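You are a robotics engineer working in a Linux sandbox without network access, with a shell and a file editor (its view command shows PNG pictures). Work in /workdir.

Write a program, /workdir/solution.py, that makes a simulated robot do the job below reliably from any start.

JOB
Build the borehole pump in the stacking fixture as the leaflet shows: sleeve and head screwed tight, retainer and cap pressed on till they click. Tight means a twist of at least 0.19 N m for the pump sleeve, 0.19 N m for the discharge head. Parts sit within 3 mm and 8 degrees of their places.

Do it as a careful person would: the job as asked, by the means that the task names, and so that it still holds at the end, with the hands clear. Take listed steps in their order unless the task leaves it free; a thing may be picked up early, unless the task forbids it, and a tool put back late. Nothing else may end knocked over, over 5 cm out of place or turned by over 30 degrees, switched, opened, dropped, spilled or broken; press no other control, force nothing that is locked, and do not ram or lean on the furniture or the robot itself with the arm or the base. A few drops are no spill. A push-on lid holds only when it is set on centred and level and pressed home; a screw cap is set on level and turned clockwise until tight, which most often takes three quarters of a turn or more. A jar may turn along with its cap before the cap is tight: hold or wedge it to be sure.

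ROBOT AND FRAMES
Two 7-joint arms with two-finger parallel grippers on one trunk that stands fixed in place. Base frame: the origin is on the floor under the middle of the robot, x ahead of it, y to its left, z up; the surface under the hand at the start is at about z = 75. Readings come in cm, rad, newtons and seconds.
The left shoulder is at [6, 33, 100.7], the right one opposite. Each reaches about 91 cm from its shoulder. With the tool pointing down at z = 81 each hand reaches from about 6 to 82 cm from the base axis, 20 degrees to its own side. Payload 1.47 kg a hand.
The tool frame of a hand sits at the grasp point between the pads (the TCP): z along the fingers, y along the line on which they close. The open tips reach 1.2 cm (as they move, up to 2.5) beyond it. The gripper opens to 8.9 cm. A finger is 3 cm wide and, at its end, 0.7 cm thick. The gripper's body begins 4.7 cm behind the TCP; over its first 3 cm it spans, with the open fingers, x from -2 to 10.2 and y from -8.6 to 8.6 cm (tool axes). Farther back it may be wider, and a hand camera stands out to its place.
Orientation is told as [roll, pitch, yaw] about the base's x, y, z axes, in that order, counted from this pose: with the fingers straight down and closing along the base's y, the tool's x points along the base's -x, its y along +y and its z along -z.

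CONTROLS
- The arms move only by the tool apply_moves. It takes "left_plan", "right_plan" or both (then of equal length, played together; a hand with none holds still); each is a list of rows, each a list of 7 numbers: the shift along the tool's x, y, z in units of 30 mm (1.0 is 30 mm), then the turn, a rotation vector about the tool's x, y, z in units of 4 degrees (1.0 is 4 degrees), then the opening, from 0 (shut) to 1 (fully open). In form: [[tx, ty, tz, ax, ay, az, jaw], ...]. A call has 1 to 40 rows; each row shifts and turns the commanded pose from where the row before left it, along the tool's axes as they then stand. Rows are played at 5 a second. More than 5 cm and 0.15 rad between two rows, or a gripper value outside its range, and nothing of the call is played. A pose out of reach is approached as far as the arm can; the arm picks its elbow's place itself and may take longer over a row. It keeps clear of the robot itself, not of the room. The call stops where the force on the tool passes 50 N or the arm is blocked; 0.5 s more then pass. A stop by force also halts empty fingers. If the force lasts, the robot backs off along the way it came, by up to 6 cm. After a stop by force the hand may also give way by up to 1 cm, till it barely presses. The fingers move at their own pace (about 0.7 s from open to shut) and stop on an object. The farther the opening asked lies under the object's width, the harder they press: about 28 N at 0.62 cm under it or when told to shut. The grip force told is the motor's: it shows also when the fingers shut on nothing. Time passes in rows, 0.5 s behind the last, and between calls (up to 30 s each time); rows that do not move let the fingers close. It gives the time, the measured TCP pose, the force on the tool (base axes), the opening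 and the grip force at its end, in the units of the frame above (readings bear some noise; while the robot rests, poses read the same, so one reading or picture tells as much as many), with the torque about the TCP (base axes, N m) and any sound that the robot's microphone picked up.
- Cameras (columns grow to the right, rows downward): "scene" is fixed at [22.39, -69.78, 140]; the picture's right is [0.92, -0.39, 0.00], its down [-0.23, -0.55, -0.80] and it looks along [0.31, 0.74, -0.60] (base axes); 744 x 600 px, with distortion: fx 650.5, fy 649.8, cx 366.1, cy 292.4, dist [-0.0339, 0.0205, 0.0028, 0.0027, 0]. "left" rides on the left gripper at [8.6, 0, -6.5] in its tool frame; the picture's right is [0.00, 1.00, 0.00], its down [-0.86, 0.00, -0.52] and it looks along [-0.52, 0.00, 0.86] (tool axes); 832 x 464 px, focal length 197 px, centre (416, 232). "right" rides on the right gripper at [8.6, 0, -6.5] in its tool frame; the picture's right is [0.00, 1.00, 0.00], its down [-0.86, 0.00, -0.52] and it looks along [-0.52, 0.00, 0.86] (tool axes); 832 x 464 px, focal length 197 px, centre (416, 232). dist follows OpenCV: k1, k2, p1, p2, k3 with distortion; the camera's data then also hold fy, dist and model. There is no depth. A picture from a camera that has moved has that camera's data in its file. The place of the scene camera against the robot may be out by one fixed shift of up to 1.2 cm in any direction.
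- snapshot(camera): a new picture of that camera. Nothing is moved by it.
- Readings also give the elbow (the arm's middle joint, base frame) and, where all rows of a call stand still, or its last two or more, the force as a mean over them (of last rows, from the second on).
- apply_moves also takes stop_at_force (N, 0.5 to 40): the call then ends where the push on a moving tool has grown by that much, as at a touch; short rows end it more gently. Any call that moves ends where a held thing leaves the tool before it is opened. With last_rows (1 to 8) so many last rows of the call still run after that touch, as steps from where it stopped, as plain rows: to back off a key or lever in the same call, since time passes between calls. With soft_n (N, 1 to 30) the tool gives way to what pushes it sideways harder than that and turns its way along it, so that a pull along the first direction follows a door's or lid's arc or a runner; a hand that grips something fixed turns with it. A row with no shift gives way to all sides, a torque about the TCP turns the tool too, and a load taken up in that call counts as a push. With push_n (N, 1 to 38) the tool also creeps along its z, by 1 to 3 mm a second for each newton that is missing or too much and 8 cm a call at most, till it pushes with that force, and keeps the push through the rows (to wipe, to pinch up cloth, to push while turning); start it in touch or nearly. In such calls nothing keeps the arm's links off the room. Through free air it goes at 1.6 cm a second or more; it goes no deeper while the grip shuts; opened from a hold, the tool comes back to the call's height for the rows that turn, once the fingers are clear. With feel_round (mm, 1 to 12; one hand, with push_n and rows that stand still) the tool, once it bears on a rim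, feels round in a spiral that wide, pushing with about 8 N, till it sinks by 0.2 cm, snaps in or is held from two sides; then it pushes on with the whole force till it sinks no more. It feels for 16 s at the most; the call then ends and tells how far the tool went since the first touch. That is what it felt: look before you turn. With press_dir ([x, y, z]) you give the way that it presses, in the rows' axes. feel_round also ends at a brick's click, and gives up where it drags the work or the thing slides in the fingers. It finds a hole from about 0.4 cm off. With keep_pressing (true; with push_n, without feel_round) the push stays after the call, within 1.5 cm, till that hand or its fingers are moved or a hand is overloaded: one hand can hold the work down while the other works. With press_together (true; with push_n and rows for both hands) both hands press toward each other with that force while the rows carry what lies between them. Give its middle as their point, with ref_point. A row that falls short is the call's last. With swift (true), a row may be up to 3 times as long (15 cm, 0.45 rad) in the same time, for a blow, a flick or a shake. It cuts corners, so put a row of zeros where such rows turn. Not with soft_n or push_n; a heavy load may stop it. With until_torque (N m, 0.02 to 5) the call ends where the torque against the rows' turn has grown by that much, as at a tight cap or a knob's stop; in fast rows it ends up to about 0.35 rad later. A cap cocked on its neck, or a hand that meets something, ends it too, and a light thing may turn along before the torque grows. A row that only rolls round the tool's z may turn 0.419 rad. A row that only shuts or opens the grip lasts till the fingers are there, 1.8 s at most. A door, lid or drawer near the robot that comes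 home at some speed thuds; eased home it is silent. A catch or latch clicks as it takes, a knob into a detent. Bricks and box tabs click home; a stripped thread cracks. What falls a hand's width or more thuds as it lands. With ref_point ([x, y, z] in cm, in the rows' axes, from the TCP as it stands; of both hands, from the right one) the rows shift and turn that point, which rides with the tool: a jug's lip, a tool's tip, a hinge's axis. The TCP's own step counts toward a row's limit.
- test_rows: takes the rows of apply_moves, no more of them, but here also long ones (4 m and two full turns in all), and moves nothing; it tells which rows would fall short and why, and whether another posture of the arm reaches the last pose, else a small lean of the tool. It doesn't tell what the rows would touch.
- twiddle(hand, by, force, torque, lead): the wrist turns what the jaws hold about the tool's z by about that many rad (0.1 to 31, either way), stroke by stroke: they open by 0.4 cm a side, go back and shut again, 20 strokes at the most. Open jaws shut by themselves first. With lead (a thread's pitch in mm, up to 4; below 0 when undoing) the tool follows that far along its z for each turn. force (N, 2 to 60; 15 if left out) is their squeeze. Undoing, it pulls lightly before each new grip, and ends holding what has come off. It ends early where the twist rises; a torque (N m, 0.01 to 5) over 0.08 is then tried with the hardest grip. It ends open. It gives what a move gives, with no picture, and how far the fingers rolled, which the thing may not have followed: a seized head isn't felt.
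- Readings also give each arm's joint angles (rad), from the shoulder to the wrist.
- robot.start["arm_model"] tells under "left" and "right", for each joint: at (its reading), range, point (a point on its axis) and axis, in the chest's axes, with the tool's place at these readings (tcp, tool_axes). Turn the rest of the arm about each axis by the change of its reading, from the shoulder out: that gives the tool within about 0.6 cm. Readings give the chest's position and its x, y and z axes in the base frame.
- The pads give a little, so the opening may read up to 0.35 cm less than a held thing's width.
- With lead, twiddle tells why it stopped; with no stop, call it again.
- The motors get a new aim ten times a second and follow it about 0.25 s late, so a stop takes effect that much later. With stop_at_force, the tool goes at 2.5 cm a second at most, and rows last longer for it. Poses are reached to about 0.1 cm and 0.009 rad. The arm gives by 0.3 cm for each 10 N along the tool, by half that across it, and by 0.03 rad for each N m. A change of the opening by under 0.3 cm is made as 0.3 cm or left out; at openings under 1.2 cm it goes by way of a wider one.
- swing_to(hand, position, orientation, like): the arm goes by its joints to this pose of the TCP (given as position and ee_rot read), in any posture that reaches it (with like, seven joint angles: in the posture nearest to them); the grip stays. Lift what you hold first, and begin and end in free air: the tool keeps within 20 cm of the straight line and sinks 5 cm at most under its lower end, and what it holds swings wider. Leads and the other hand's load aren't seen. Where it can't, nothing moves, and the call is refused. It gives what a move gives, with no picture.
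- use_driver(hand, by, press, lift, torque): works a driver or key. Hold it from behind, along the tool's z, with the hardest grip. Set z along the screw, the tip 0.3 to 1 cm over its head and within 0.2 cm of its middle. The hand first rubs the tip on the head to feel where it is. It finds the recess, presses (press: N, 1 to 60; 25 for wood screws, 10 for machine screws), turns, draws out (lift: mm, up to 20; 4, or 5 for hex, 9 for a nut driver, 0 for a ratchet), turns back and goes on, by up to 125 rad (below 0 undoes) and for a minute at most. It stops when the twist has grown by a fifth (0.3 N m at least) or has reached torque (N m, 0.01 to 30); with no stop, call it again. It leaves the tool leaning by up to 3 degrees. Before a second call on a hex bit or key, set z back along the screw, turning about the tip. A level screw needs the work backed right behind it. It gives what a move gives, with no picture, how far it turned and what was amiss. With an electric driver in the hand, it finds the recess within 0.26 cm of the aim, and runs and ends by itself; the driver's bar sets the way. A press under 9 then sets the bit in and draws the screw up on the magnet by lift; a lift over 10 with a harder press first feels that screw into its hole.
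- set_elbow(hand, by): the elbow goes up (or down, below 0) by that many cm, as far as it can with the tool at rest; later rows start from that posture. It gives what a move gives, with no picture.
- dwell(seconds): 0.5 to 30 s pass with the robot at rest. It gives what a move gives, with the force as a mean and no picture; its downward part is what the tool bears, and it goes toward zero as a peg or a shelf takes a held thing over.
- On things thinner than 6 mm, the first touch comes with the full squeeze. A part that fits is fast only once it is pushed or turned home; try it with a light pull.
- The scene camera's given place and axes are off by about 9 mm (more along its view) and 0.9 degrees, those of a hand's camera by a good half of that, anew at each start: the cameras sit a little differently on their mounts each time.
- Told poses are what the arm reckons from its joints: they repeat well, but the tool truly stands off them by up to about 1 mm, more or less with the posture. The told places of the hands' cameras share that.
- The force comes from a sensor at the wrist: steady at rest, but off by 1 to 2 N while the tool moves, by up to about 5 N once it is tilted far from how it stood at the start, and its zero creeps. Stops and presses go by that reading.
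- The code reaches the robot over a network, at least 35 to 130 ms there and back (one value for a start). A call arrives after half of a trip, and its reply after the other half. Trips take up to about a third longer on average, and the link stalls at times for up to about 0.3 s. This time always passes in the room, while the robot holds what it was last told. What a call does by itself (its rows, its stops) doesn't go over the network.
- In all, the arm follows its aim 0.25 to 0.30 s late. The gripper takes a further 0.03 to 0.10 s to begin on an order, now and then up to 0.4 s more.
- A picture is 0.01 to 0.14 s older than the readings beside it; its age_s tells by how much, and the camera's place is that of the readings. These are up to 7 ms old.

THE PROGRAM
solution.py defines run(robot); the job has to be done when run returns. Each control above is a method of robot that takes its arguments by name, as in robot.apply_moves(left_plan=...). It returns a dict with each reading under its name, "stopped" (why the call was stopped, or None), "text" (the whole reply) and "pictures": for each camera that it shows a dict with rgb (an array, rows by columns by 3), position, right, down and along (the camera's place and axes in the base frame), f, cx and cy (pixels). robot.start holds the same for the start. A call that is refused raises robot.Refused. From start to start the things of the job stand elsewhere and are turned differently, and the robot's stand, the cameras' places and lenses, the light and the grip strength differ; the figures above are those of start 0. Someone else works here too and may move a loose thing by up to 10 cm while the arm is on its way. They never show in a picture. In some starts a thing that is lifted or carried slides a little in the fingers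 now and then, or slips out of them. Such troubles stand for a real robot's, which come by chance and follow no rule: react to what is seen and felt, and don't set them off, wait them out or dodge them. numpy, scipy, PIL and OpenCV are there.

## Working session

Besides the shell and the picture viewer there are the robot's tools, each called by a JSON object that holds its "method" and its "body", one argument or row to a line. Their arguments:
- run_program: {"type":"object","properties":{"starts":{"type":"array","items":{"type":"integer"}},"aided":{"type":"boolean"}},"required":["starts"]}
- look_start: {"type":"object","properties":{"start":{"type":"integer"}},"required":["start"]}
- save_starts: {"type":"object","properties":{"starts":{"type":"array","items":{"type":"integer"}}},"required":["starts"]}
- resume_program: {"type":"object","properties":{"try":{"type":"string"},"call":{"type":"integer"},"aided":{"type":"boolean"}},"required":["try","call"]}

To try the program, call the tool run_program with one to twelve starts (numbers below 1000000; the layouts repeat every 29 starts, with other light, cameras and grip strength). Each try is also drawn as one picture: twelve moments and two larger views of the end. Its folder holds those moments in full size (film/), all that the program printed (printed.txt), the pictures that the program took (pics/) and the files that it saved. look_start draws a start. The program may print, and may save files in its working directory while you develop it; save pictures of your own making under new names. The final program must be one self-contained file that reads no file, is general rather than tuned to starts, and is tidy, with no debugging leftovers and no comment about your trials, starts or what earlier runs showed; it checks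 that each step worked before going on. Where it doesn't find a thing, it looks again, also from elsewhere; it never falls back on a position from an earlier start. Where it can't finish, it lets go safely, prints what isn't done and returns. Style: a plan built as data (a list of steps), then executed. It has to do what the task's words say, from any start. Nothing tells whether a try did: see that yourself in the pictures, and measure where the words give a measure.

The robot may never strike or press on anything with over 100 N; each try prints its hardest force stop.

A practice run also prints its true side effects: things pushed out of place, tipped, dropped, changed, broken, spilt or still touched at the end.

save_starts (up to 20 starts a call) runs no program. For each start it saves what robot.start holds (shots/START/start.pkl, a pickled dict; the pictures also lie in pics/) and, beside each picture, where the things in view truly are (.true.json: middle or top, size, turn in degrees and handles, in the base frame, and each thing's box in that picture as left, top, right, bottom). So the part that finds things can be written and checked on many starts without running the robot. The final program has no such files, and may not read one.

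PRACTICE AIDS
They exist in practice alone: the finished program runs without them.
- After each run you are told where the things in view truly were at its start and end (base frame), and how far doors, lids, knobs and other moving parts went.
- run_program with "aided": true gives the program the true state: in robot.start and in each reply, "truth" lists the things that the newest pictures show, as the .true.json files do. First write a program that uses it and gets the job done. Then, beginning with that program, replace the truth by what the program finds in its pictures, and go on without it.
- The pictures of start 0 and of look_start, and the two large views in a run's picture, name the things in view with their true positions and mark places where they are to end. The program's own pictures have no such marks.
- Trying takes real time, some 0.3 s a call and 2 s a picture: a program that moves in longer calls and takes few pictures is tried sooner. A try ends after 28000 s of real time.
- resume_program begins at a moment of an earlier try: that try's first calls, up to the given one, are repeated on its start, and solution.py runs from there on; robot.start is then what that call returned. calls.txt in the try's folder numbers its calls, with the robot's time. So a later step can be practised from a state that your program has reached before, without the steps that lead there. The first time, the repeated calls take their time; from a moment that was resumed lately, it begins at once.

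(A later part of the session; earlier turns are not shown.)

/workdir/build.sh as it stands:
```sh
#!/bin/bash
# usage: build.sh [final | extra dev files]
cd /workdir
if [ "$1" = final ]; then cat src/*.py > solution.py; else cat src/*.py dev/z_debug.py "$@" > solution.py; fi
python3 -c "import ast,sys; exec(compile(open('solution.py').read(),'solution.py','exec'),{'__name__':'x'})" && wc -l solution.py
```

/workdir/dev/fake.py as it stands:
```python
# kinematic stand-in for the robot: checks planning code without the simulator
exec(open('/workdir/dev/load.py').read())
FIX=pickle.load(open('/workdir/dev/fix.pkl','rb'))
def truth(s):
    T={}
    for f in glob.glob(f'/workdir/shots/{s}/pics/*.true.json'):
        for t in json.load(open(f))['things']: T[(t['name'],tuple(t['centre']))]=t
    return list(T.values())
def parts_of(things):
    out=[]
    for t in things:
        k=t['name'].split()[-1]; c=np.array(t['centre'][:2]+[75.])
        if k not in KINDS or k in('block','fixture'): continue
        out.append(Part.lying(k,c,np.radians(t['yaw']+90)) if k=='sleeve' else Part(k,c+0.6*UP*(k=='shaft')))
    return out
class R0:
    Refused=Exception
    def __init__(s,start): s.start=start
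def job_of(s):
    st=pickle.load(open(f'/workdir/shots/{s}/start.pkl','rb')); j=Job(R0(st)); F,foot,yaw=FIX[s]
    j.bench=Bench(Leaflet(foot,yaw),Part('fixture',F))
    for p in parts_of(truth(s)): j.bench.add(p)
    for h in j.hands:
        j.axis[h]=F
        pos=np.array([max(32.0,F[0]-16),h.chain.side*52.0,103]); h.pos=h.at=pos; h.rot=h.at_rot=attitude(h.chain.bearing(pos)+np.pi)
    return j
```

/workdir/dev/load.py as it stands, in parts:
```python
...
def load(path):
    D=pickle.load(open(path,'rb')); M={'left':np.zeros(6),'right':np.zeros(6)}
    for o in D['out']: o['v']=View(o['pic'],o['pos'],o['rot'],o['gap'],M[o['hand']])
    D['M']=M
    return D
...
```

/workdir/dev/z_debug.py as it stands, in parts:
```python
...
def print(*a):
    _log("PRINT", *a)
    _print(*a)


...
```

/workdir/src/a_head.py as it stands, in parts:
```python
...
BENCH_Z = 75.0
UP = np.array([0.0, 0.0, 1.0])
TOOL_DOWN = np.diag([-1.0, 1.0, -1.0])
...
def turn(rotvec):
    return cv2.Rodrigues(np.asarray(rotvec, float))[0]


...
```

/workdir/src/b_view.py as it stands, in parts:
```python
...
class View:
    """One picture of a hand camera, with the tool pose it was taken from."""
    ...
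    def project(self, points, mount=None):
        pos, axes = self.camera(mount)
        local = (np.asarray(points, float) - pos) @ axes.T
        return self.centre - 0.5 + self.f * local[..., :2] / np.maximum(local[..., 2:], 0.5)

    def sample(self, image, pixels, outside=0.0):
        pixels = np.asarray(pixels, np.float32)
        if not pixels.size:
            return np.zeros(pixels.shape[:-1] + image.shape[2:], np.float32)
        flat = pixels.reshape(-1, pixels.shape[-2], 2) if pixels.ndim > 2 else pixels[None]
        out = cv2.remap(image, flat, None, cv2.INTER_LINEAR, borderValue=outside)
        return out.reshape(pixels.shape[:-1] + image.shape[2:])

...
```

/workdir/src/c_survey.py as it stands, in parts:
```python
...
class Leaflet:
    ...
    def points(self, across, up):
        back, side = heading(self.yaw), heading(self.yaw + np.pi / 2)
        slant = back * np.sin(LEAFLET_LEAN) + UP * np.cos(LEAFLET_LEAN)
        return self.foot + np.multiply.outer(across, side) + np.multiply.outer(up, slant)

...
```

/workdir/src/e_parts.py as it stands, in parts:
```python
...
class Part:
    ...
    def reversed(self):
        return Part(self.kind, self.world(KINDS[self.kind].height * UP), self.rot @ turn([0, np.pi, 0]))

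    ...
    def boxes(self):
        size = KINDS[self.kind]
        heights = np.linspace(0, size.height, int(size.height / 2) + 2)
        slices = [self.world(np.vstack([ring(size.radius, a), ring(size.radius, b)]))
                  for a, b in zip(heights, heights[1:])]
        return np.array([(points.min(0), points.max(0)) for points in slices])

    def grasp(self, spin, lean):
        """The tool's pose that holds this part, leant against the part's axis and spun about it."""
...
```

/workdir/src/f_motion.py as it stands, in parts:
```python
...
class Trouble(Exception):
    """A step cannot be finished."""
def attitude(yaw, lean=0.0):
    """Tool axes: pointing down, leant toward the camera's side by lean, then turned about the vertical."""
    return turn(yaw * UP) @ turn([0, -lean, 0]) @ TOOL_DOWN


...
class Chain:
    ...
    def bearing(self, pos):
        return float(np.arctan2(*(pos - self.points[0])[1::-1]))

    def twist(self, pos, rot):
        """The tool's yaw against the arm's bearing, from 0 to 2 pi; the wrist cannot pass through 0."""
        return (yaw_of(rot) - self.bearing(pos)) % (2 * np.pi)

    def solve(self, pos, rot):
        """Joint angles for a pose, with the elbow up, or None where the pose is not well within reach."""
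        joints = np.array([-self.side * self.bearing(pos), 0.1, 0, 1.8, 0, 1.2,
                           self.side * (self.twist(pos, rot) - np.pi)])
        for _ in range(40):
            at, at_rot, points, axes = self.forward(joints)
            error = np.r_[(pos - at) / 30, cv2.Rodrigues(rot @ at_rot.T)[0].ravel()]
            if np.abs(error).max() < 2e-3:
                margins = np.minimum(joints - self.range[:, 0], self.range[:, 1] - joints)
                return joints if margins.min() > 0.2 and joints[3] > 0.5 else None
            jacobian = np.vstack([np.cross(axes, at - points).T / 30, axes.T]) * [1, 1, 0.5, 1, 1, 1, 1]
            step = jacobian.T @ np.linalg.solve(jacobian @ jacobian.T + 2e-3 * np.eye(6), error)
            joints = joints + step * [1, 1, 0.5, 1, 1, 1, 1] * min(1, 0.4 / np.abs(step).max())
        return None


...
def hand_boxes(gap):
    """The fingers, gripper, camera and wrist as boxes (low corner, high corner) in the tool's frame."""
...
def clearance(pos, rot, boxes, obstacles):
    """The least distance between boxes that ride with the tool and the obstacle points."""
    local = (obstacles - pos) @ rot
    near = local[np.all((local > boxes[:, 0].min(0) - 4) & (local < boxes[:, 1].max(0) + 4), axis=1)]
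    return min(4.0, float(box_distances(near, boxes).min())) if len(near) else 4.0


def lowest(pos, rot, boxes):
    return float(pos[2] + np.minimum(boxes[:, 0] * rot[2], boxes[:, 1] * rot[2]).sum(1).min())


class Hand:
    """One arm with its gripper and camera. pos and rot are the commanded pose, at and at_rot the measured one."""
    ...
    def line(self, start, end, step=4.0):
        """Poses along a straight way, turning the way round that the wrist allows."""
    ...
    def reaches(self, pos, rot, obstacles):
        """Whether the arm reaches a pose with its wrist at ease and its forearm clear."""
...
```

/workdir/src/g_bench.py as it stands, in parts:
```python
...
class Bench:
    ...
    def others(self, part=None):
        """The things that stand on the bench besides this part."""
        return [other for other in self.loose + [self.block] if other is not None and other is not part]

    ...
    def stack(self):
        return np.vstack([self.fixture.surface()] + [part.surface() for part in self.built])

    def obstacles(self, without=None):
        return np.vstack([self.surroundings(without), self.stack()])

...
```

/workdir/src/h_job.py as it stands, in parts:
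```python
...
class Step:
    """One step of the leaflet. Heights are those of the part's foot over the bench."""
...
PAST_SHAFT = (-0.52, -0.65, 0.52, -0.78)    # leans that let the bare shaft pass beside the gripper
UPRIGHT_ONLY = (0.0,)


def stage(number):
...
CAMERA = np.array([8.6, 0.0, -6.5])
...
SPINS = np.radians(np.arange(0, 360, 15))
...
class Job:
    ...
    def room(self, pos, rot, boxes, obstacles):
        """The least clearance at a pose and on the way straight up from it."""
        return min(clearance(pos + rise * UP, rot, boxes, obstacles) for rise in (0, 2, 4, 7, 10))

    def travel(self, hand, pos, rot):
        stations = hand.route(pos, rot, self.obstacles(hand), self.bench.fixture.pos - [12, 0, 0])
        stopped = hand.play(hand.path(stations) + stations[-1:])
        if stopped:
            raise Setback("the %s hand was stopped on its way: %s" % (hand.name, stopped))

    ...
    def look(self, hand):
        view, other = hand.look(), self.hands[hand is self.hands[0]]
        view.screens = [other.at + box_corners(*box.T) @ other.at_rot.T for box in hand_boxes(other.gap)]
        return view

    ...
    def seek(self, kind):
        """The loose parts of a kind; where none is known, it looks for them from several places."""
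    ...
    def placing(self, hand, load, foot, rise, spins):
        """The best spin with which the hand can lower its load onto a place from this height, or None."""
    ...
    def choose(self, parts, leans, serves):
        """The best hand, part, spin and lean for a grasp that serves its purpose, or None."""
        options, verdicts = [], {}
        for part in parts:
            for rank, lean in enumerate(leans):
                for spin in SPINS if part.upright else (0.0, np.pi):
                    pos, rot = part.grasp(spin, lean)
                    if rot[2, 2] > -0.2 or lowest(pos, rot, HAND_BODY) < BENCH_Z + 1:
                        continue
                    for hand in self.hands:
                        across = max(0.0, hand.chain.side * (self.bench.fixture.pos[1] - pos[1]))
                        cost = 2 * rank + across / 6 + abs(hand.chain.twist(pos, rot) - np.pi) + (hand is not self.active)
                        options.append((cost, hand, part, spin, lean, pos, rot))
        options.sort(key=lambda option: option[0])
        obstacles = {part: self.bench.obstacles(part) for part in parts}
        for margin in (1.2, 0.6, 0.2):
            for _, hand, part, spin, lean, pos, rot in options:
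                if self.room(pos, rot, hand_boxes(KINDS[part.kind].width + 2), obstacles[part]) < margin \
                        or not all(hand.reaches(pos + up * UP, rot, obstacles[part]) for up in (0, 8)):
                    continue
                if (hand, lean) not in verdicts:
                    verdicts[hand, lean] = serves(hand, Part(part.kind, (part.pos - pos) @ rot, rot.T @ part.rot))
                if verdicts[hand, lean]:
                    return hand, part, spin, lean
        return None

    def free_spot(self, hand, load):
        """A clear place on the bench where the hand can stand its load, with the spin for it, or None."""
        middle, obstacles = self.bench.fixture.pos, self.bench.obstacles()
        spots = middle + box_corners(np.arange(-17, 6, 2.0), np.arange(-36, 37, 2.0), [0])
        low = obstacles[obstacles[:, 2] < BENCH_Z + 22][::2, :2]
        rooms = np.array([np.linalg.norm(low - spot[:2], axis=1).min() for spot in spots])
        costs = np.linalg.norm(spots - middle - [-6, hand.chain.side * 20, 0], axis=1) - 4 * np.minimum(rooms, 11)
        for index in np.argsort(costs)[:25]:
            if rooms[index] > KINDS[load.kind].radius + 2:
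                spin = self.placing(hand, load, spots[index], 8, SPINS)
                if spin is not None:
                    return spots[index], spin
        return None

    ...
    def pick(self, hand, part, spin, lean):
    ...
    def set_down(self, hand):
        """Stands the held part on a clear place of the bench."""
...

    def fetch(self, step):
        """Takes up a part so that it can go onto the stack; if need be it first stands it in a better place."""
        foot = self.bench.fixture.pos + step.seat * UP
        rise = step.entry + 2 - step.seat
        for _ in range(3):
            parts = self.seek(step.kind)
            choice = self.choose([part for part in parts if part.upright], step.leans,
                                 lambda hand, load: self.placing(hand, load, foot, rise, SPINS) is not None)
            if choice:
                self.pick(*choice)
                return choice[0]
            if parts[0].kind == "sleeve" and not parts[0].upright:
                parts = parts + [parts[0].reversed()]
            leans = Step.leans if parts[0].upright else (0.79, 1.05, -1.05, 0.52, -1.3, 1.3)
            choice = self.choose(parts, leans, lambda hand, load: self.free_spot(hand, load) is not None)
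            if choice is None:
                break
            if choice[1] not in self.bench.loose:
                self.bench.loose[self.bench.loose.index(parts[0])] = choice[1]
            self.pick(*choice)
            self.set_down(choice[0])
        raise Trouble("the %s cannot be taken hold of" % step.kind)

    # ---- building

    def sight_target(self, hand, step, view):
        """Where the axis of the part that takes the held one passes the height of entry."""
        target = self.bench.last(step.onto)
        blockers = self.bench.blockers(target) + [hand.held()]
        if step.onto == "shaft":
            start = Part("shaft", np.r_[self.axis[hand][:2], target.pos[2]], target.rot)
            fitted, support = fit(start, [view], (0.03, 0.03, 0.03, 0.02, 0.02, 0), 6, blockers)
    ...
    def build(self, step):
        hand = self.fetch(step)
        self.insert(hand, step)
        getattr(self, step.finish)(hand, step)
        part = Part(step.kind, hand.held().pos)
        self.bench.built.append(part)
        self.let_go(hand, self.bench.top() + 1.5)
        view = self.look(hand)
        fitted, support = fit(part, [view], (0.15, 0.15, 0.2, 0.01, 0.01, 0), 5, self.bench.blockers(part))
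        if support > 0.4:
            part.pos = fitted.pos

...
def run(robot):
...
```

```bash
cd /workdir && sed -i 's/view, other = hand.look(), self.hands\[hand is self.hands\[0\]\]/view, other = hand.view_of(self.robot.snapshot(camera=hand.name)), self.hands[hand is self.hands[0]]/' src/h_job.py && ./build.sh && cat > dev/t_smoke.py <<'E'
# runs the real code against a kinematic robot whose pictures are warped from the start pictures
exec(open('/workdir/dev/fake.py').read())
class Fake:
    Refused=KeyError
    def __init__(s,n):
        s.start=pickle.load(open(f'/workdir/shots/{n}/start.pkl','rb')); s.r=dict(s.start); s.r['pictures']={}
        s.v=[View(s.start['pictures'][h],None,None,8.9,np.zeros(6)) for h in('left','right')]
    def pose(s,h): return np.array(s.r[h+'_position']),Rotation.from_euler('xyz',s.r[h+'_ee_rot']).as_matrix()@TOOL_DOWN
    def apply_moves(s,**k):
        h='left' if 'left_plan' in k else 'right'; p,R=s.pose(h)
        for row in k[h+'_plan']:
            assert np.linalg.norm(row[:3])*3<=5 and (np.linalg.norm(row[3:6])*4<=8.59 or np.abs(row[3:5]).max()<1e-6),row
            p=p+R@np.array(row[:3])*3; R=R@turn(np.radians(row[3:6])*4)
        s.r[h+'_position']=p.tolist(); s.r[h+'_ee_rot']=Rotation.from_matrix(R@TOOL_DOWN).as_euler('xyz').tolist(); s.r[h+'_finger_gap']=row[6]*8.9
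        return dict(s.r)
    def swing_to(s,**k): return dict(s.r)
    def snapshot(s,camera):
        p,R=s.pose(camera); c=p+R@CAMERA; ax=np.array([[0,1,0],[-.857,0,-.515],[-.515,0,.857]])@R.T
        u,v=np.meshgrid(np.arange(832)-415.5,np.arange(464)-231.5); d=np.stack([u/197,v/197,np.ones_like(u)],-1)@ax
        P=c+d*((76-c[2])/np.minimum(d[...,2:],-1e-3)); src=s.v[camera=='right']
        rgb=src.sample(src.rgb,src.project(P),(20,80,120))
        return dict(s.r,pictures={camera:dict(rgb=rgb,position=c,right=ax[0],down=ax[1],along=ax[2],f=197,cx=416,cy=232)})
run(Fake(int(sys.argv[1])))
E
timeout 500 python3 dev/t_smoke.py 0 2>&1 | tail -12; cat dev/plan_out.txt
```

```text
1498 solution.py
the housing has been moved
the housing is not where it was seen
the housing is not where it was seen
the housing is not where it was seen
the housing is not where it was seen
Not done: the housing could not be fitted
0 houL shaL impL-30 difL-30 impL-30 difR-30 impL difR impL difL beaL sleR60 sleR heaR popR retR capR  1486 14s
1 houL shaL impL-30 difL-30 impL-30 difR-30 impL difR impL difR beaL sleL74 sleL heaR popR-15 retL capL  1593 9s
2 houL !!! no free way for the left hand  0 1s
3 houR !!! no free way for the right hand  0 1s
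4 houR !!! no free way for the right hand  0 1s
5 houL shaL impL-30 difR-30 impL-30 difR-30 impL difL impL difR beaL sleL45 !!! no free way for the left hand  1086 5s
6 houR shaL impL-30 difL-30 impL-30 difR-30 impL !!! no free way for the left hand [[45.0, 12.0, 84.0]] 597 2s
7 houR shaL impL-30 difR-30 impL-30 difL-30 impL difR impL difL beaL-15 sleL74 sleL heaR popR retR capL !!! no free way for the left hand  1492 10s
8 houL shaL impL-30 difL-30 impL-30 difR-30 impL difR impL difR beaL sleR45 sleR heaR popR retR capL  1556 4s
9 houL shaL impL-30 difL-30 impL-30 difR-30 impL difR impR difL beaL sleL45 sleL heaR popR retL capR  1576 7s
10 houL shaL impL-30 difR-30 impL-30 difR-30 impR difR impL-15 difL beaL sleL45 sleL heaR popR retR capR  1526 5s
11 houR !!! no free way for the right hand  0 1s
12 houL !!! no free way for the left hand  0 1s
13 houL shaL impL-30 difR-30 impL-30 difR-30 impL difR impL difR beaL sleR-60 !!! no free way for the right hand  1115 6s
14 houL !!! no free way for the left hand  0 1s
15 houL shaL impL-30 difL-30 impL-30 difR-30 impL difL impL-15 difL beaL-15 sleR45 sleR heaR-15 heaR popL retR capR  1658 9s
16 houL-15 shaL impL-30 difR-30 impR-30 difR-30 impL difR impL difR beaL sleL45 sleL heaR popR retR capR  1541 5s
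17 houL shaL impL-30 difL-30 impL-30 difR-30 impR difR impL difR beaL-15 !!! the sleeve cannot be taken hold of  1018 4s
18 houL shaL impL-30 difL-30 impL-30 difR-30 impL difR impR difR-15 beaL sleR-60 sleR heaR popR retR capR  1473 6s
19 houL shaL impL-30 difL-30 impL-30 difR-30 impL difR impL difR beaL sleR45 !!! no free way for the right hand [[43.0, 10.0, 84.0]] 1098 10s
20 houL shaL impL-30 difR-30 impL-30 difR-30 impL difR impL difL beaL !!! the sleeve cannot be taken hold of  1061 20s
21 houR shaL impL-30 difR-30 impL-30 difR-30 impL difR impL difR beaL sleR60 sleR heaR popR retR capR  1636 4s
22 houL !!! no free way for the left hand  0 1s
23 houL shaL impL-30 difL-30 impL-30 difR-30 impL difR impL difR beaL sleR60 sleR heaR popR retR capR [[37.0, 12.0, 82.0], [37.0, 12.0, 81.0]] 1512 3s
24 houL shaL impL-30 difL-30 impL-30 difR-30 impL difR impL difR beaL sleR60 !!! no free way for the right hand  1110 5s
25 houR shaL impL-30 difL-30 impL-30 difL-30 impL-15 difR impR difR-15 beaL sleR-60 sleR heaR popR retR capR [[35.0, -25.0, 96.0], [31.0, -24.0, 97.0]] 1568 4s
26 houL !!! no free way for the left hand  0 1s
27 houL shaL impL-30 difL-30 impL-30 difL-30 impL difL impL-30 difR-15 beaL !!! no free way for the left hand  893 5s
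28 houL shaL impL-30 difR-30 impL-30 difR-30 impL difR impL difR beaL sleR-74 sleR heaR popR retR capR [[44.0, -10.0, 84.0]] 1581 3s
```

```bash
cd /workdir && cat > /tmp/t.py <<'E'
src=open('/workdir/dev/t_plan.py').read()
a,b=src.split('for s in (map')
exec(a)
_route=Hand.route
def route(self,pos,rot,O,hub):
    try: return _route(self,pos,rot,O,hub)
    except Trouble:
        bx=self.boxes()
        print(' from',self.pos,'tw',np.degrees(self.chain.twist(self.pos,self.rot)).round(),'to',pos,'tw',np.degrees(self.chain.twist(pos,rot)).round(), 'load',self.load and self.load.kind)
        for z in (0,5,10,20):
            h=max(pos[2],self.pos[2])+z
            way=self.line((np.r_[self.pos[:2],h],self.rot),(np.r_[pos[:2],h],rot),4)
            print('  ',h.round(),''.join('x' if self.chain.solve(*w) is None else '.' for w in way),round(min(clearance(*w,bx,O) for w in way),1),round(min(lowest(*w,bx) for w in way),1))
        raise
Hand.route=route
exec('for s in (map'+b)
E
python3 /tmp/t.py 2 3 5 6 7 13 27
```

```text
 from [ 32.  52. 103.] tw 180.0 to [66.276 35.959 83.922] tw 198.0 load None
   103.0 ........xx -0.8 101.3
   108.0 ........xx -4.8 106.3
   113.0 .......xxx -3.1 111.3
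   123.0 .....xxxxx -1.2 121.3
2 houL !!! no free way for the left hand  0 1s
 from [ 32. -52. 103.] tw 180.0 to [23.64  21.887 83.922] tw 180.0 load None
   103.0 ..................x 3.2 101.3
   108.0 .................xx 2.0 106.3
   113.0 ................xxx 3.2 111.3
   123.0 ..............xxxxx 4.0 121.3
3 houR !!! no free way for the right hand  0 1s
 from [44.586 14.664 80.962] tw 166.0 to [55.853 23.932 88.592] tw 175.0 load sleeve
   89.0 ............ 3.1 74.8
   94.0 ............ 4.0 79.8
   99.0 ...........x 4.0 84.8
   109.0 ..........xx 4.0 94.8
5 houL shaL impL-30 difR-30 impL-30 difR-30 impL difL impL difR beaL sleL45 !!! no free way for the left hand  1086 4s
 from [ 36.6  52.  103. ] tw 180.0 to [73.7   24.2   83.996] tw 202.0 load None
   103.0 ...........x -1.0 100.6
   108.0 ..........xx -1.9 105.6
   113.0 .........xxx 0.6 110.6
   123.0 .......xxxxx 0.0 120.6
6 houR shaL impL-30 difL-30 impL-30 difR-30 impL !!! no free way for the left hand [[45.0, 12.0, 84.0]] 597 2s
 from [ 32.  52. 103.] tw 180.0 to [ 30.6   -30.2    83.823] tw 174.0 load None
   103.0 ....................x 4.0 101.2
   108.0 ...................xx 4.0 106.2
   113.0 ...................xx 3.1 111.2
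   123.0 ................xxxxx 3.1 121.2
7 houR shaL impL-30 difR-30 impL-30 difL-30 impL difR impL difL beaL-15 sleL74 sleL heaR popR retR capL !!! no free way for the left hand  1492 7s
 from [ 42.2 -52.  103. ] tw 180.0 to [ 59.48  -19.673  84.528] tw 165.0 load None
   103.0 .........x 4.0 100.8
   108.0 ........xx 4.0 105.8
   113.0 .......xxx 4.0 110.8
   123.0 ....xxxxxx 4.0 120.8
13 houL shaL impL-30 difR-30 impL-30 difR-30 impL difR impL difR beaL sleR-60 !!! no free way for the right hand  1115 4s
 from [ 47.  52. 103.] tw 180.0 to [71.2   51.8   83.759] tw 179.0 load None
   103.0 ......x 4.0 101.1
   108.0 .....xx 4.0 106.1
   113.0 ....xxx 4.0 111.1
   123.0 ..xxxxx 4.0 121.1
27 houL shaL impL-30 difL-30 impL-30 difL-30 impL difL impL-30 difR-15 beaL !!! no free way for the left hand  893 5s
```

```bash
cd /workdir && cat > /tmp/t.py <<'E'
exec(open('/workdir/dev/fake.py').read())
j=job_of(3); h=j.hands[0]; c=h.chain
for z,lean in ((79,0),(103,0),(84,0.45),(79,-0.52)):
    print(z,lean)
    for y in range(60,-31,-10):
        print('%4d'%y,' '.join('%4s'%('--' if (q:=c.solve(np.array([x,y,z],float),attitude(c.bearing(np.array([x,y,z]))+np.pi,lean))) is None else '%.1f'%q[3]) for x in range(15,95,5)))
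print(c.solve(np.array([21.3,14.6,79]),attitude(c.bearing(np.array([21.3,14.6,79]))+np.pi)))
print(c.points,c.tcp, np.linalg.norm(c.points[3]-c.points[0]),np.linalg.norm(c.points[5]-c.points[3]))
p=[p for p in j.bench.loose if p.kind=='housing'][0]
for sp in SPINS[::2]:
    pos,rot=p.grasp(sp,0); O=j.bench.obstacles(p)
    print(np.degrees(sp).round(),round(j.room(pos,rot,hand_boxes(7.5),O),1),h.reaches(pos,rot,O),h.reaches(pos+8*UP,rot,O),end='; ')
E
python3 /tmp/t.py
```

```text
79 0
  60  2.9  2.8  2.7  2.6  2.5  2.4  2.2  2.1  1.9  1.6  1.4  1.0   --   --   --   --
  50   --   --   --  2.9  2.7  2.6  2.4  2.2  2.0  1.8  1.6  1.3  0.8   --   --   --
  40   --   --   --   --  2.9  2.7  2.5  2.3  2.1  1.9  1.7  1.4  1.0   --   --   --
  30   --   --   --   --  2.9  2.7  2.5  2.4  2.2  1.9  1.7  1.4  1.0   --   --   --
  20   --   --   --  2.9  2.8  2.6  2.5  2.3  2.1  1.9  1.6  1.4  0.9   --   --   --
  10   --  3.0  2.9  2.7  2.6  2.5  2.3  2.1  1.9  1.7  1.5  1.1   --   --   --   --
   0  2.7  2.6  2.6  2.5  2.4  2.2  2.1  1.9  1.7  1.5  1.2  0.6   --   --   --   --
 -10  2.4  2.3  2.2  2.2  2.0  1.9  1.8  1.6  1.4  1.1   --   --   --   --   --   --
 -20  2.0  1.9  1.8  1.8  1.6  1.5  1.3  1.1  0.6   --   --   --   --   --   --   --
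 -30  1.5  1.4  1.3  1.2  1.0  0.7   --   --   --   --   --   --   --   --   --   --
103 0
  60  2.4  2.4  2.3  2.3  2.1  2.0  1.9  1.7  1.5  1.2  0.8   --   --   --   --   --
  50  2.6  2.6  2.5  2.4  2.3  2.2  2.1  1.9  1.7  1.5  1.2  0.6   --   --   --   --
  40  2.7  2.7  2.6  2.5  2.4  2.3  2.1  2.0  1.8  1.6  1.3  0.9   --   --   --   --
  30  2.7  2.7  2.6  2.5  2.4  2.3  2.2  2.0  1.8  1.6  1.3  0.9   --   --   --   --
  20  2.7  2.6  2.6  2.5  2.4  2.2  2.1  1.9  1.7  1.5  1.2  0.8   --   --   --   --
  10  2.5  2.5  2.4  2.3  2.2  2.1  2.0  1.8  1.6  1.4  1.0   --   --   --   --   --
   0  2.3  2.3  2.2  2.1  2.0  1.9  1.7  1.5  1.3  1.0   --   --   --   --   --   --
 -10  2.0  2.0  1.9  1.8  1.7  1.6  1.4  1.2  0.8   --   --   --   --   --   --   --
 -20  1.6  1.6  1.5  1.4  1.2  1.0  0.7   --   --   --   --   --   --   --   --   --
 -30  1.0  0.9  0.7   --   --   --   --   --   --   --   --   --   --   --   --   --
84 0.45
  60  2.5  2.4  2.3  2.2  2.0  1.9  1.7  1.4  1.1  0.5   --   --   --   --   --   --
  50  2.8  2.7  2.6  2.4  2.3  2.1  1.9  1.7  1.4  1.1   --   --   --   --   --   --
  40   --  2.9  2.7  2.6  2.4  2.2  2.0  1.8  1.6  1.3  0.7   --   --   --   --   --
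  30   --  2.9  2.8  2.6  2.4  2.3  2.1  1.8  1.6  1.3  0.8   --   --   --   --   --
  20  2.9  2.8  2.7  2.5  2.3  2.2  2.0  1.8  1.5  1.2   --   --   --   --   --   --
  10  2.6  2.5  2.4  2.3  2.1  2.0  1.8  1.6  1.3  0.9   --   --   --   --   --   --
   0  2.3  2.2  2.1  2.0  1.9  1.7  1.5  1.2  0.8   --   --   --   --   --   --   --
 -10  1.9  1.8  1.7  1.6  1.4  1.2  0.9   --   --   --   --   --   --   --   --   --
 -20  1.3  1.2  1.1  0.9   --   --   --   --   --   --   --   --   --   --   --   --
 -30   --   --   --   --   --   --   --   --   --   --   --   --   --   --   --   --
79 -0.52
  60   --   --   --   --  2.9  2.8  2.6  2.5  2.3  2.2  2.0  1.8  1.5  1.2  0.6   --
  50   --   --   --   --   --  3.0  2.8  2.6  2.5  2.3  2.1  1.9  1.7  1.4  1.0   --
  40   --   --   --   --   --   --  2.9  2.7  2.6  2.4  2.2  2.0  1.8  1.5  1.1   --
  30   --   --   --   --   --   --  2.9  2.7  2.6  2.4  2.2  2.0  1.8  1.5  1.2   --
  20   --   --   --   --   --   --  2.8  2.7  2.5  2.3  2.2  1.9  1.7  1.4  1.1   --
  10   --   --   --   --   --  2.9  2.7  2.6  2.4  2.2  2.0  1.8  1.6  1.3  0.8   --
   0   --   --  2.9  2.9  2.8  2.6  2.5  2.4  2.2  2.0  1.8  1.6  1.4  1.0   --   --
 -10  2.8  2.7  2.6  2.6  2.5  2.4  2.2  2.1  2.0  1.8  1.6  1.3  0.9   --   --   --
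 -20  2.4  2.4  2.3  2.2  2.2  2.0  1.9  1.8  1.6  1.4  1.1  0.7   --   --   --   --
 -30  2.0  2.0  1.9  1.9  1.8  1.6  1.5  1.3  1.1  0.7   --   --   --   --   --   --
None
[[  5.987  32.992 100.7  ]
 [  5.987  32.992 100.7  ]
 [ 11.097  31.744 129.52 ]
 [ 15.209  28.586 128.66 ]
 [ 43.357   7.767 131.3  ]
 [ 43.357   7.767 131.3  ]
 [ 49.389   3.15  121.59 ]] [ 49.369   3.15  106.61 ] 29.769415793949328 35.11008823856414
0.0 4.0 False True; 30.0 4.0 False True; 60.0 4.0 False True; 90.0 4.0 False True; 120.0 4.0 False True; 150.0 4.0 False True; 180.0 4.0 False True; 210.0 4.0 False True; 240.0 4.0 False True; 270.0 4.0 False True; 300.0 4.0 False False; 330.0 4.0 False False; 
```

```bash
cd /workdir && python3 - <<'E'
p='/workdir/src/f_motion.py'; s=open(p).read()
i=s.index('    def route(self')
s=s[:i]+'''    def ceiling(self, pos, rot):
        """How high the tool can rise straight up from a pose."""
        height = pos[2]
        while height < BENCH_Z + 38 and self.chain.solve(np.r_[pos[:2], height + 4], rot) is not None:
            height += 2.5
        return height

    def route(self, pos, rot, obstacles, hubs):
        """Stations of a free way to a pose: up, across and down, if need be by way of a hub."""
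        boxes, ends = self.boxes(), [(self.pos, self.rot), (pos, rot)]
        tops = [self.ceiling(*end) for end in ends]
        detours = [[]] + [[(hub, r) for r in rots] for rots in ([rot], [self.rot], [self.rot, rot]) for hub in hubs]
        best, best_margin = None, -np.inf
        for vias in detours:
            for height in np.arange(min(self.pos[2], pos[2]), BENCH_Z + 39, 2.5):
                first, last = [(np.r_[p[:2], np.clip(height, p[2], top)], r) for (p, r), top in zip(ends, tops)]
                stations = [first] + [(np.r_[p[:2], height], r) for p, r in vias] + [last]
                way = [first] + [pose for a, b in zip(stations, stations[1:]) for pose in self.line(a, b, 2.0)]
                margin = 4.0
                for p, r in way:
                    if margin > best_margin:
                        margin = min(margin, clearance(p, r, boxes, obstacles), lowest(p, r, boxes) - BENCH_Z - 4)
                if margin > best_margin and all(self.chain.solve(*pose, 0.1) is not None for pose in way[2:-1:3]):
                    best, best_margin = stations + ends[1:], margin
                if best_margin > 1.5:
                    return best
        if best_margin < 0.3:
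            raise Trouble("there is no free way for the %s hand" % self.name)
        return best
'''
s=s.replace("def solve(self, pos, rot):","def solve(self, pos, rot, ease=0.2):")
s=s.replace("return joints if margins.min() > 0.2 and joints[3] > 0.5 else None","return joints if margins.min() > ease and joints[3] > 2.5 * ease else None")
open(p,'w').write(s)
p='/workdir/src/h_job.py'; s=open(p).read()
s=s.replace('''        stations = hand.route(pos, rot, self.obstacles(hand), self.bench.fixture.pos - [12, 0, 0])
''','''        front = max(self.bench.fixture.pos[0] - 12, 38.0)
        hubs = [np.array([front, y, 0]) for y in (self.bench.fixture.pos[1], pos[1], hand.pos[1])]
        stations = hand.route(pos, rot, self.obstacles(hand), hubs)
''')
i=s.index('    def fetch(self, step):'); j=s.index('    # ---- building')
s=s[:i]+'''    def restand(self, parts):
        """Stands one of these parts upright on a clear place. Returns whether there was a way to do it."""
        options, leans = parts, Step.leans
        if not parts[0].upright:
            options, leans = [parts[0]] + [parts[0].reversed()] * (parts[0].kind == "sleeve"), TIPPING
        choice = self.choose(options, leans, lambda hand, load: self.free_spot(hand, load) is not None)
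        if choice is None:
            return False
        hand, part, spin, lean = choice
        if part not in parts:
            parts[0].pos, parts[0].rot, part = part.pos, part.rot, parts[0]
        self.pick(hand, part, spin, lean)
        self.set_down(hand)
        return True

    def make_room(self):
        """Stands the sleeve up early where it lies so near the fixture that the stack would be in the way."""
        for part in self.bench.loose:
            if not part.upright and np.linalg.norm((part.middle - self.bench.fixture.pos)[:2]) < 19:
                self.restand([part])
                return

    def fetch(self, step):
        """Takes up a part so that it can go onto the stack; if need be it first stands it in a better place."""
        foot = self.bench.fixture.pos + step.seat * UP
        rise = step.entry + 2 - step.seat
        for _ in range(3):
            parts = self.seek(step.kind)
            choice = self.choose([part for part in parts if part.upright], step.leans,
                                 lambda hand, load: self.placing(hand, load, foot, rise, SPINS) is not None)
            if choice:
                self.pick(*choice)
                return choice[0]
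            if not self.restand(parts):
                break
        raise Trouble("the %s cannot be taken hold of" % step.kind)

'''+s[j:]
s=s.replace('''UPRIGHT_ONLY = (0.0,)
''','''UPRIGHT_ONLY = (0.0,)
TIPPING = (0.79, 1.05, -1.05, 0.52, -1.3, 1.3, -1.57, 1.57)    # leans that stand a lying part up
''')
s=s.replace('''        hand = self.fetch(step)
''','''        self.make_room()
        hand = self.fetch(step)
''')
s=s.replace("obstacles = {part: self.bench.obstacles(part) for part in parts}","obstacles = {part: self.bench.obstacles(part) for part in parts}")
s=s.replace("np.arange(-36, 37, 2.0)","np.arange(-44, 45, 2.0)")
open(p,'w').write(s)
p='/workdir/src/g_bench.py'; s=open(p).read()
s=s.replace("""        return [other for other in self.loose + [self.block] if other is not None and other is not part]""","""        things = self.loose + [self.block] * (self.block is not None)
        return [other for other in things if part is None or np.linalg.norm(other.middle - part.middle) > 0.01]""")
open(p,'w').write(s)
E
./build.sh; timeout 570 python3 dev/t_plan.py 2 3 4 5 6 7 11 12 13 14 17 19 20 22 24 26 27 1
```

```text
1529 solution.py
2 sleL45 houL shaL impL-30 difR-30 impL-30 difL-30 impR difR impR difR beaL sleL heaL popR-30 retR capR [[35.0, 35.0, 93.0], [36.0, -22.0, 90.0]] 1475 9s
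3 houR shaL impL-30 difL-30 impL-30 difR-30 impL difR impR difR beaL sleR-60 sleR heaR popR retR capR-15 capR [[40.0, 23.0, 90.0], [37.0, 41.0, 84.0]] 1555 14s
4 sleL-90 houR shaL impL-30 difR-30 impL-30 difR-30 impL difL impL !!! the diffuser cannot be taken hold of [[63.0, 10.0, 85.0], [63.0, 10.0, 85.0]] 996 42s
5 sleL45 houL shaL impL-30 difL-30 impL-30 difR-30 impL difR impL difR beaL sleL heaR heaL popL retR-15 retL capR capL  1755 30s
6 sleR-74 houR shaL impL-30 difL-30 impL-30 difR-30 impL difR impR difR-15 beaL sleR heaR popR retR capR [[45.0, 12.0, 84.0]] 1496 24s
7 sleR-90 houR shaL impL-30 difR-30 impL-30 difL-30 impL difR impL difL beaL-15 sleR heaR popR retR capL  1532 8s
11 houR shaL impL-30 difL-30 impL-30 difR-30 impL difR impR difR beaL sleL45 sleL heaL popR retR capL  1505 7s
12 sleR45 houL shaL impL-30 difL-30 impL-30 difR-30 impL difR impR-43 difR beaL sleR heaR popR retR capR  1479 12s
13 houL shaL impL-30 difR-30 impL-30 difR-30 impL difR impL difR beaL sleR45 sleR heaR popR-15 retR capR !!! there is no free way for the right hand  1437 13s
14 houL shaL impL-30 difL-30 impL-30 difR-30 impR difR impL difR beaL sleR-90 sleR heaR popR retR capR [[49.0, 51.0, 81.0]] 1460 8s
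17 houL shaL impL-30 difL-30 impL-30 difR-30 impR difR impL difR beaL-15 !!! the sleeve cannot be taken hold of  993 24s
19 houL shaL impL-30 difL-30 impL-30 difR-30 impL difR impL difR beaL sleR45 !!! there is no free way for the right hand [[43.0, 10.0, 84.0]] 1061 7s
20 houL shaL impL-30 difR-30 impL-30 difR-30 impL difR impL difL beaL !!! the sleeve cannot be taken hold of  1031 39s
22 houL shaL impL-30 !!! there is no free way for the left hand [[25.0, 0.0, 84.0], [25.0, 0.0, 84.0]] 168 1s
24 houL shaL impL-30 difL-30 impL-30 difR-30 impL difR impL difR beaL sleR60 sleR heaR popR retR capR [[53.0, -31.0, 96.0]] 1493 9s
26 houL shaL impL-30 difL-30 impL-30 difR-30 impR difR impR difR beaL sleR45 sleR heaR popR retR capR  1414 7s
27 houL shaL impL-30 difL-30 impL-30 difL-30 impL difL impL-30 difR-15 beaL sleR45 sleR sleR !!! the sleeve cannot be taken hold of  1143 14s
1 sleL-90 houL shaL impL-30 difL-30 impL-30 difR-30 impL difR impL difR beaL sleL heaR popR-15 retL capL  1545 10s
```

{"method": "run_program", "body": {
  "starts": [0,26],
  "aided": true
}}

```text
start 0: the program ran to its end; ended at 242 s after 120 calls; force stops 0; side effects: bp impeller is still touched; picture: runs/009_start0/film.png
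truly, at the start (base frame, cm): intake housing middle [46.4, 23.5, 77.8], turned 50.0 degrees; pump shaft middle [56.1, 29.0, 82.5], turned -69.0 degrees; stage impeller middle [34.5, 18.3, 76.2], turned -118.0 degrees; stage diffuser middle [61.5, 3.9, 76.2], turned -112.0 degrees; stage impeller middle [48.6, 42.1, 76.2], turned -40.0 degrees; stage diffuser middle [39.2, 8.6, 76.2], turned 151.0 degrees; stage impeller middle [35.3, 27.2, 76.2], turned 56.0 degrees; stage diffuser middle [32.0, -23.6, 76.2], turned 154.0 degrees; stage impeller middle [38.3, 39.9, 76.2], turned 140.0 degrees; stage diffuser middle [40.5, -1.8, 76.2], turned -76.0 degrees; top bearing middle [60.5, 19.0, 75.8], turned 55.0 degrees; valve poppet middle [57.4, -8.6, 76.8], turned 36.0 degrees; pump sleeve middle [74.0, -23.1, 77.7], turned -69.0 degrees; discharge head middle [41.6, -20.3, 77.5], turned -53.0 degrees; valve retainer middle [50.3, -12.7, 75.9], turned -90.0 degrees; outlet cap middle [50.9, -24.4, 75.6], turned 150.0 degrees
truly, at the end (base frame, cm): intake housing middle [53.0, 10.0, 78.8], turned 29.0 degrees; pump shaft middle [53.0, 10.0, 85.9], turned -91.0 degrees; stage impeller middle [53.3, 10.4, 94.0], turned -95.0 degrees; stage diffuser middle [61.5, 3.9, 76.2], turned -112.0 degrees; stage impeller middle [48.6, 42.2, 76.2], turned -37.0 degrees; stage diffuser middle [53.0, 10.0, 82.8], turned 150.0 degrees; stage impeller middle [35.3, 27.2, 76.2], turned 56.0 degrees; stage diffuser middle [32.0, -23.6, 76.2], turned 154.0 degrees; stage impeller middle [53.0, 10.0, 82.8], turned 150.0 degrees; stage diffuser middle [40.5, -1.8, 76.2], turned -76.0 degrees; top bearing middle [60.5, 19.0, 75.8], turned 55.0 degrees; valve poppet middle [57.4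, -8.6, 76.8], turned 36.0 degrees; pump sleeve middle [74.0, -23.1, 77.7], turned -69.0 degrees; discharge head middle [41.6, -20.3, 77.5], turned -53.0 degrees; valve retainer middle [50.3, -12.7, 75.9], turned -90.0 degrees; outlet cap middle [50.9, -24.4, 75.6], turned 150.0 degrees
the impeller slipped out of the fingers
Not done: the impeller does not go down to its seat

start 26: the program ran to its end; ended at 96 s after 45 calls; force stops 0; side effects: bp intake is still touched; picture: runs/009_start26/film.png
truly, at the start (base frame, cm): intake housing middle [58.3, 40.0, 77.8], turned -68.0 degrees; pump shaft middle [68.4, 11.8, 82.5], turned -65.0 degrees; stage impeller middle [43.0, -1.9, 76.2], turned -103.0 degrees; stage diffuser middle [37.0, 18.5, 76.2], turned -173.0 degrees; stage impeller middle [44.9, 36.7, 76.2], turned 93.0 degrees; stage diffuser middle [63.9, -40.2, 76.2], turned 171.0 degrees; stage impeller middle [68.1, -3.7, 76.2], turned -158.0 degrees; stage diffuser middle [43.1, -45.6, 76.2], turned -95.0 degrees; stage impeller middle [59.4, 20.2, 76.2], turned 104.0 degrees; stage diffuser middle [43.9, -28.6, 76.2], turned 83.0 degrees; top bearing middle [48.7, 8.2, 75.8], turned 166.0 degrees; valve poppet middle [42.1, -9.6, 76.8], turned -164.0 degrees; pump sleeve middle [42.1, -19.2, 77.7], turned 0.0 degrees; discharge head middle [55.5, -20.9, 77.5], turned -115.0 degrees; valve retainer middle [56.4, -13.1, 75.9], turned 140.0 degrees; outlet cap middle [63.7, -22.6, 75.6], turned -23.0 degrees
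truly, at the end (base frame, cm): intake housing middle [57.7, 0.1, 79.7], turned -84.0 degrees; pump shaft middle [68.4, 11.8, 82.5], turned -65.0 degrees; stage impeller middle [43.0, -1.9, 76.2], turned -103.0 degrees; stage diffuser middle [37.0, 18.5, 76.2], turned -173.0 degrees; stage impeller middle [44.9, 36.7, 76.2], turned 93.0 degrees; stage diffuser middle [63.9, -40.2, 76.2], turned 171.0 degrees; stage impeller middle [68.1, -3.7, 76.2], turned -158.0 degrees; stage diffuser middle [43.1, -45.6, 76.2], turned -95.0 degrees; stage impeller middle [59.4, 20.2, 76.2], turned 104.0 degrees; stage diffuser middle [43.9, -28.6, 76.2], turned 83.0 degrees; top bearing middle [48.7, 8.2, 75.8], turned 166.0 degrees; valve poppet middle [42.1, -9.6, 76.8], turned -164.0 degrees; pump sleeve middle [42.1, -19.2, 77.7], turned 0.0 degrees; discharge head middle [55.5, -20.9, 77.5], turned -115.0 degrees; valve retainer middle [56.4, -13.1, 75.9], turned 140.0 degrees; outlet cap middle [63.7, -22.6, 75.6], turned -23.0 degrees
Not done: the housing does not go down to its seat
```

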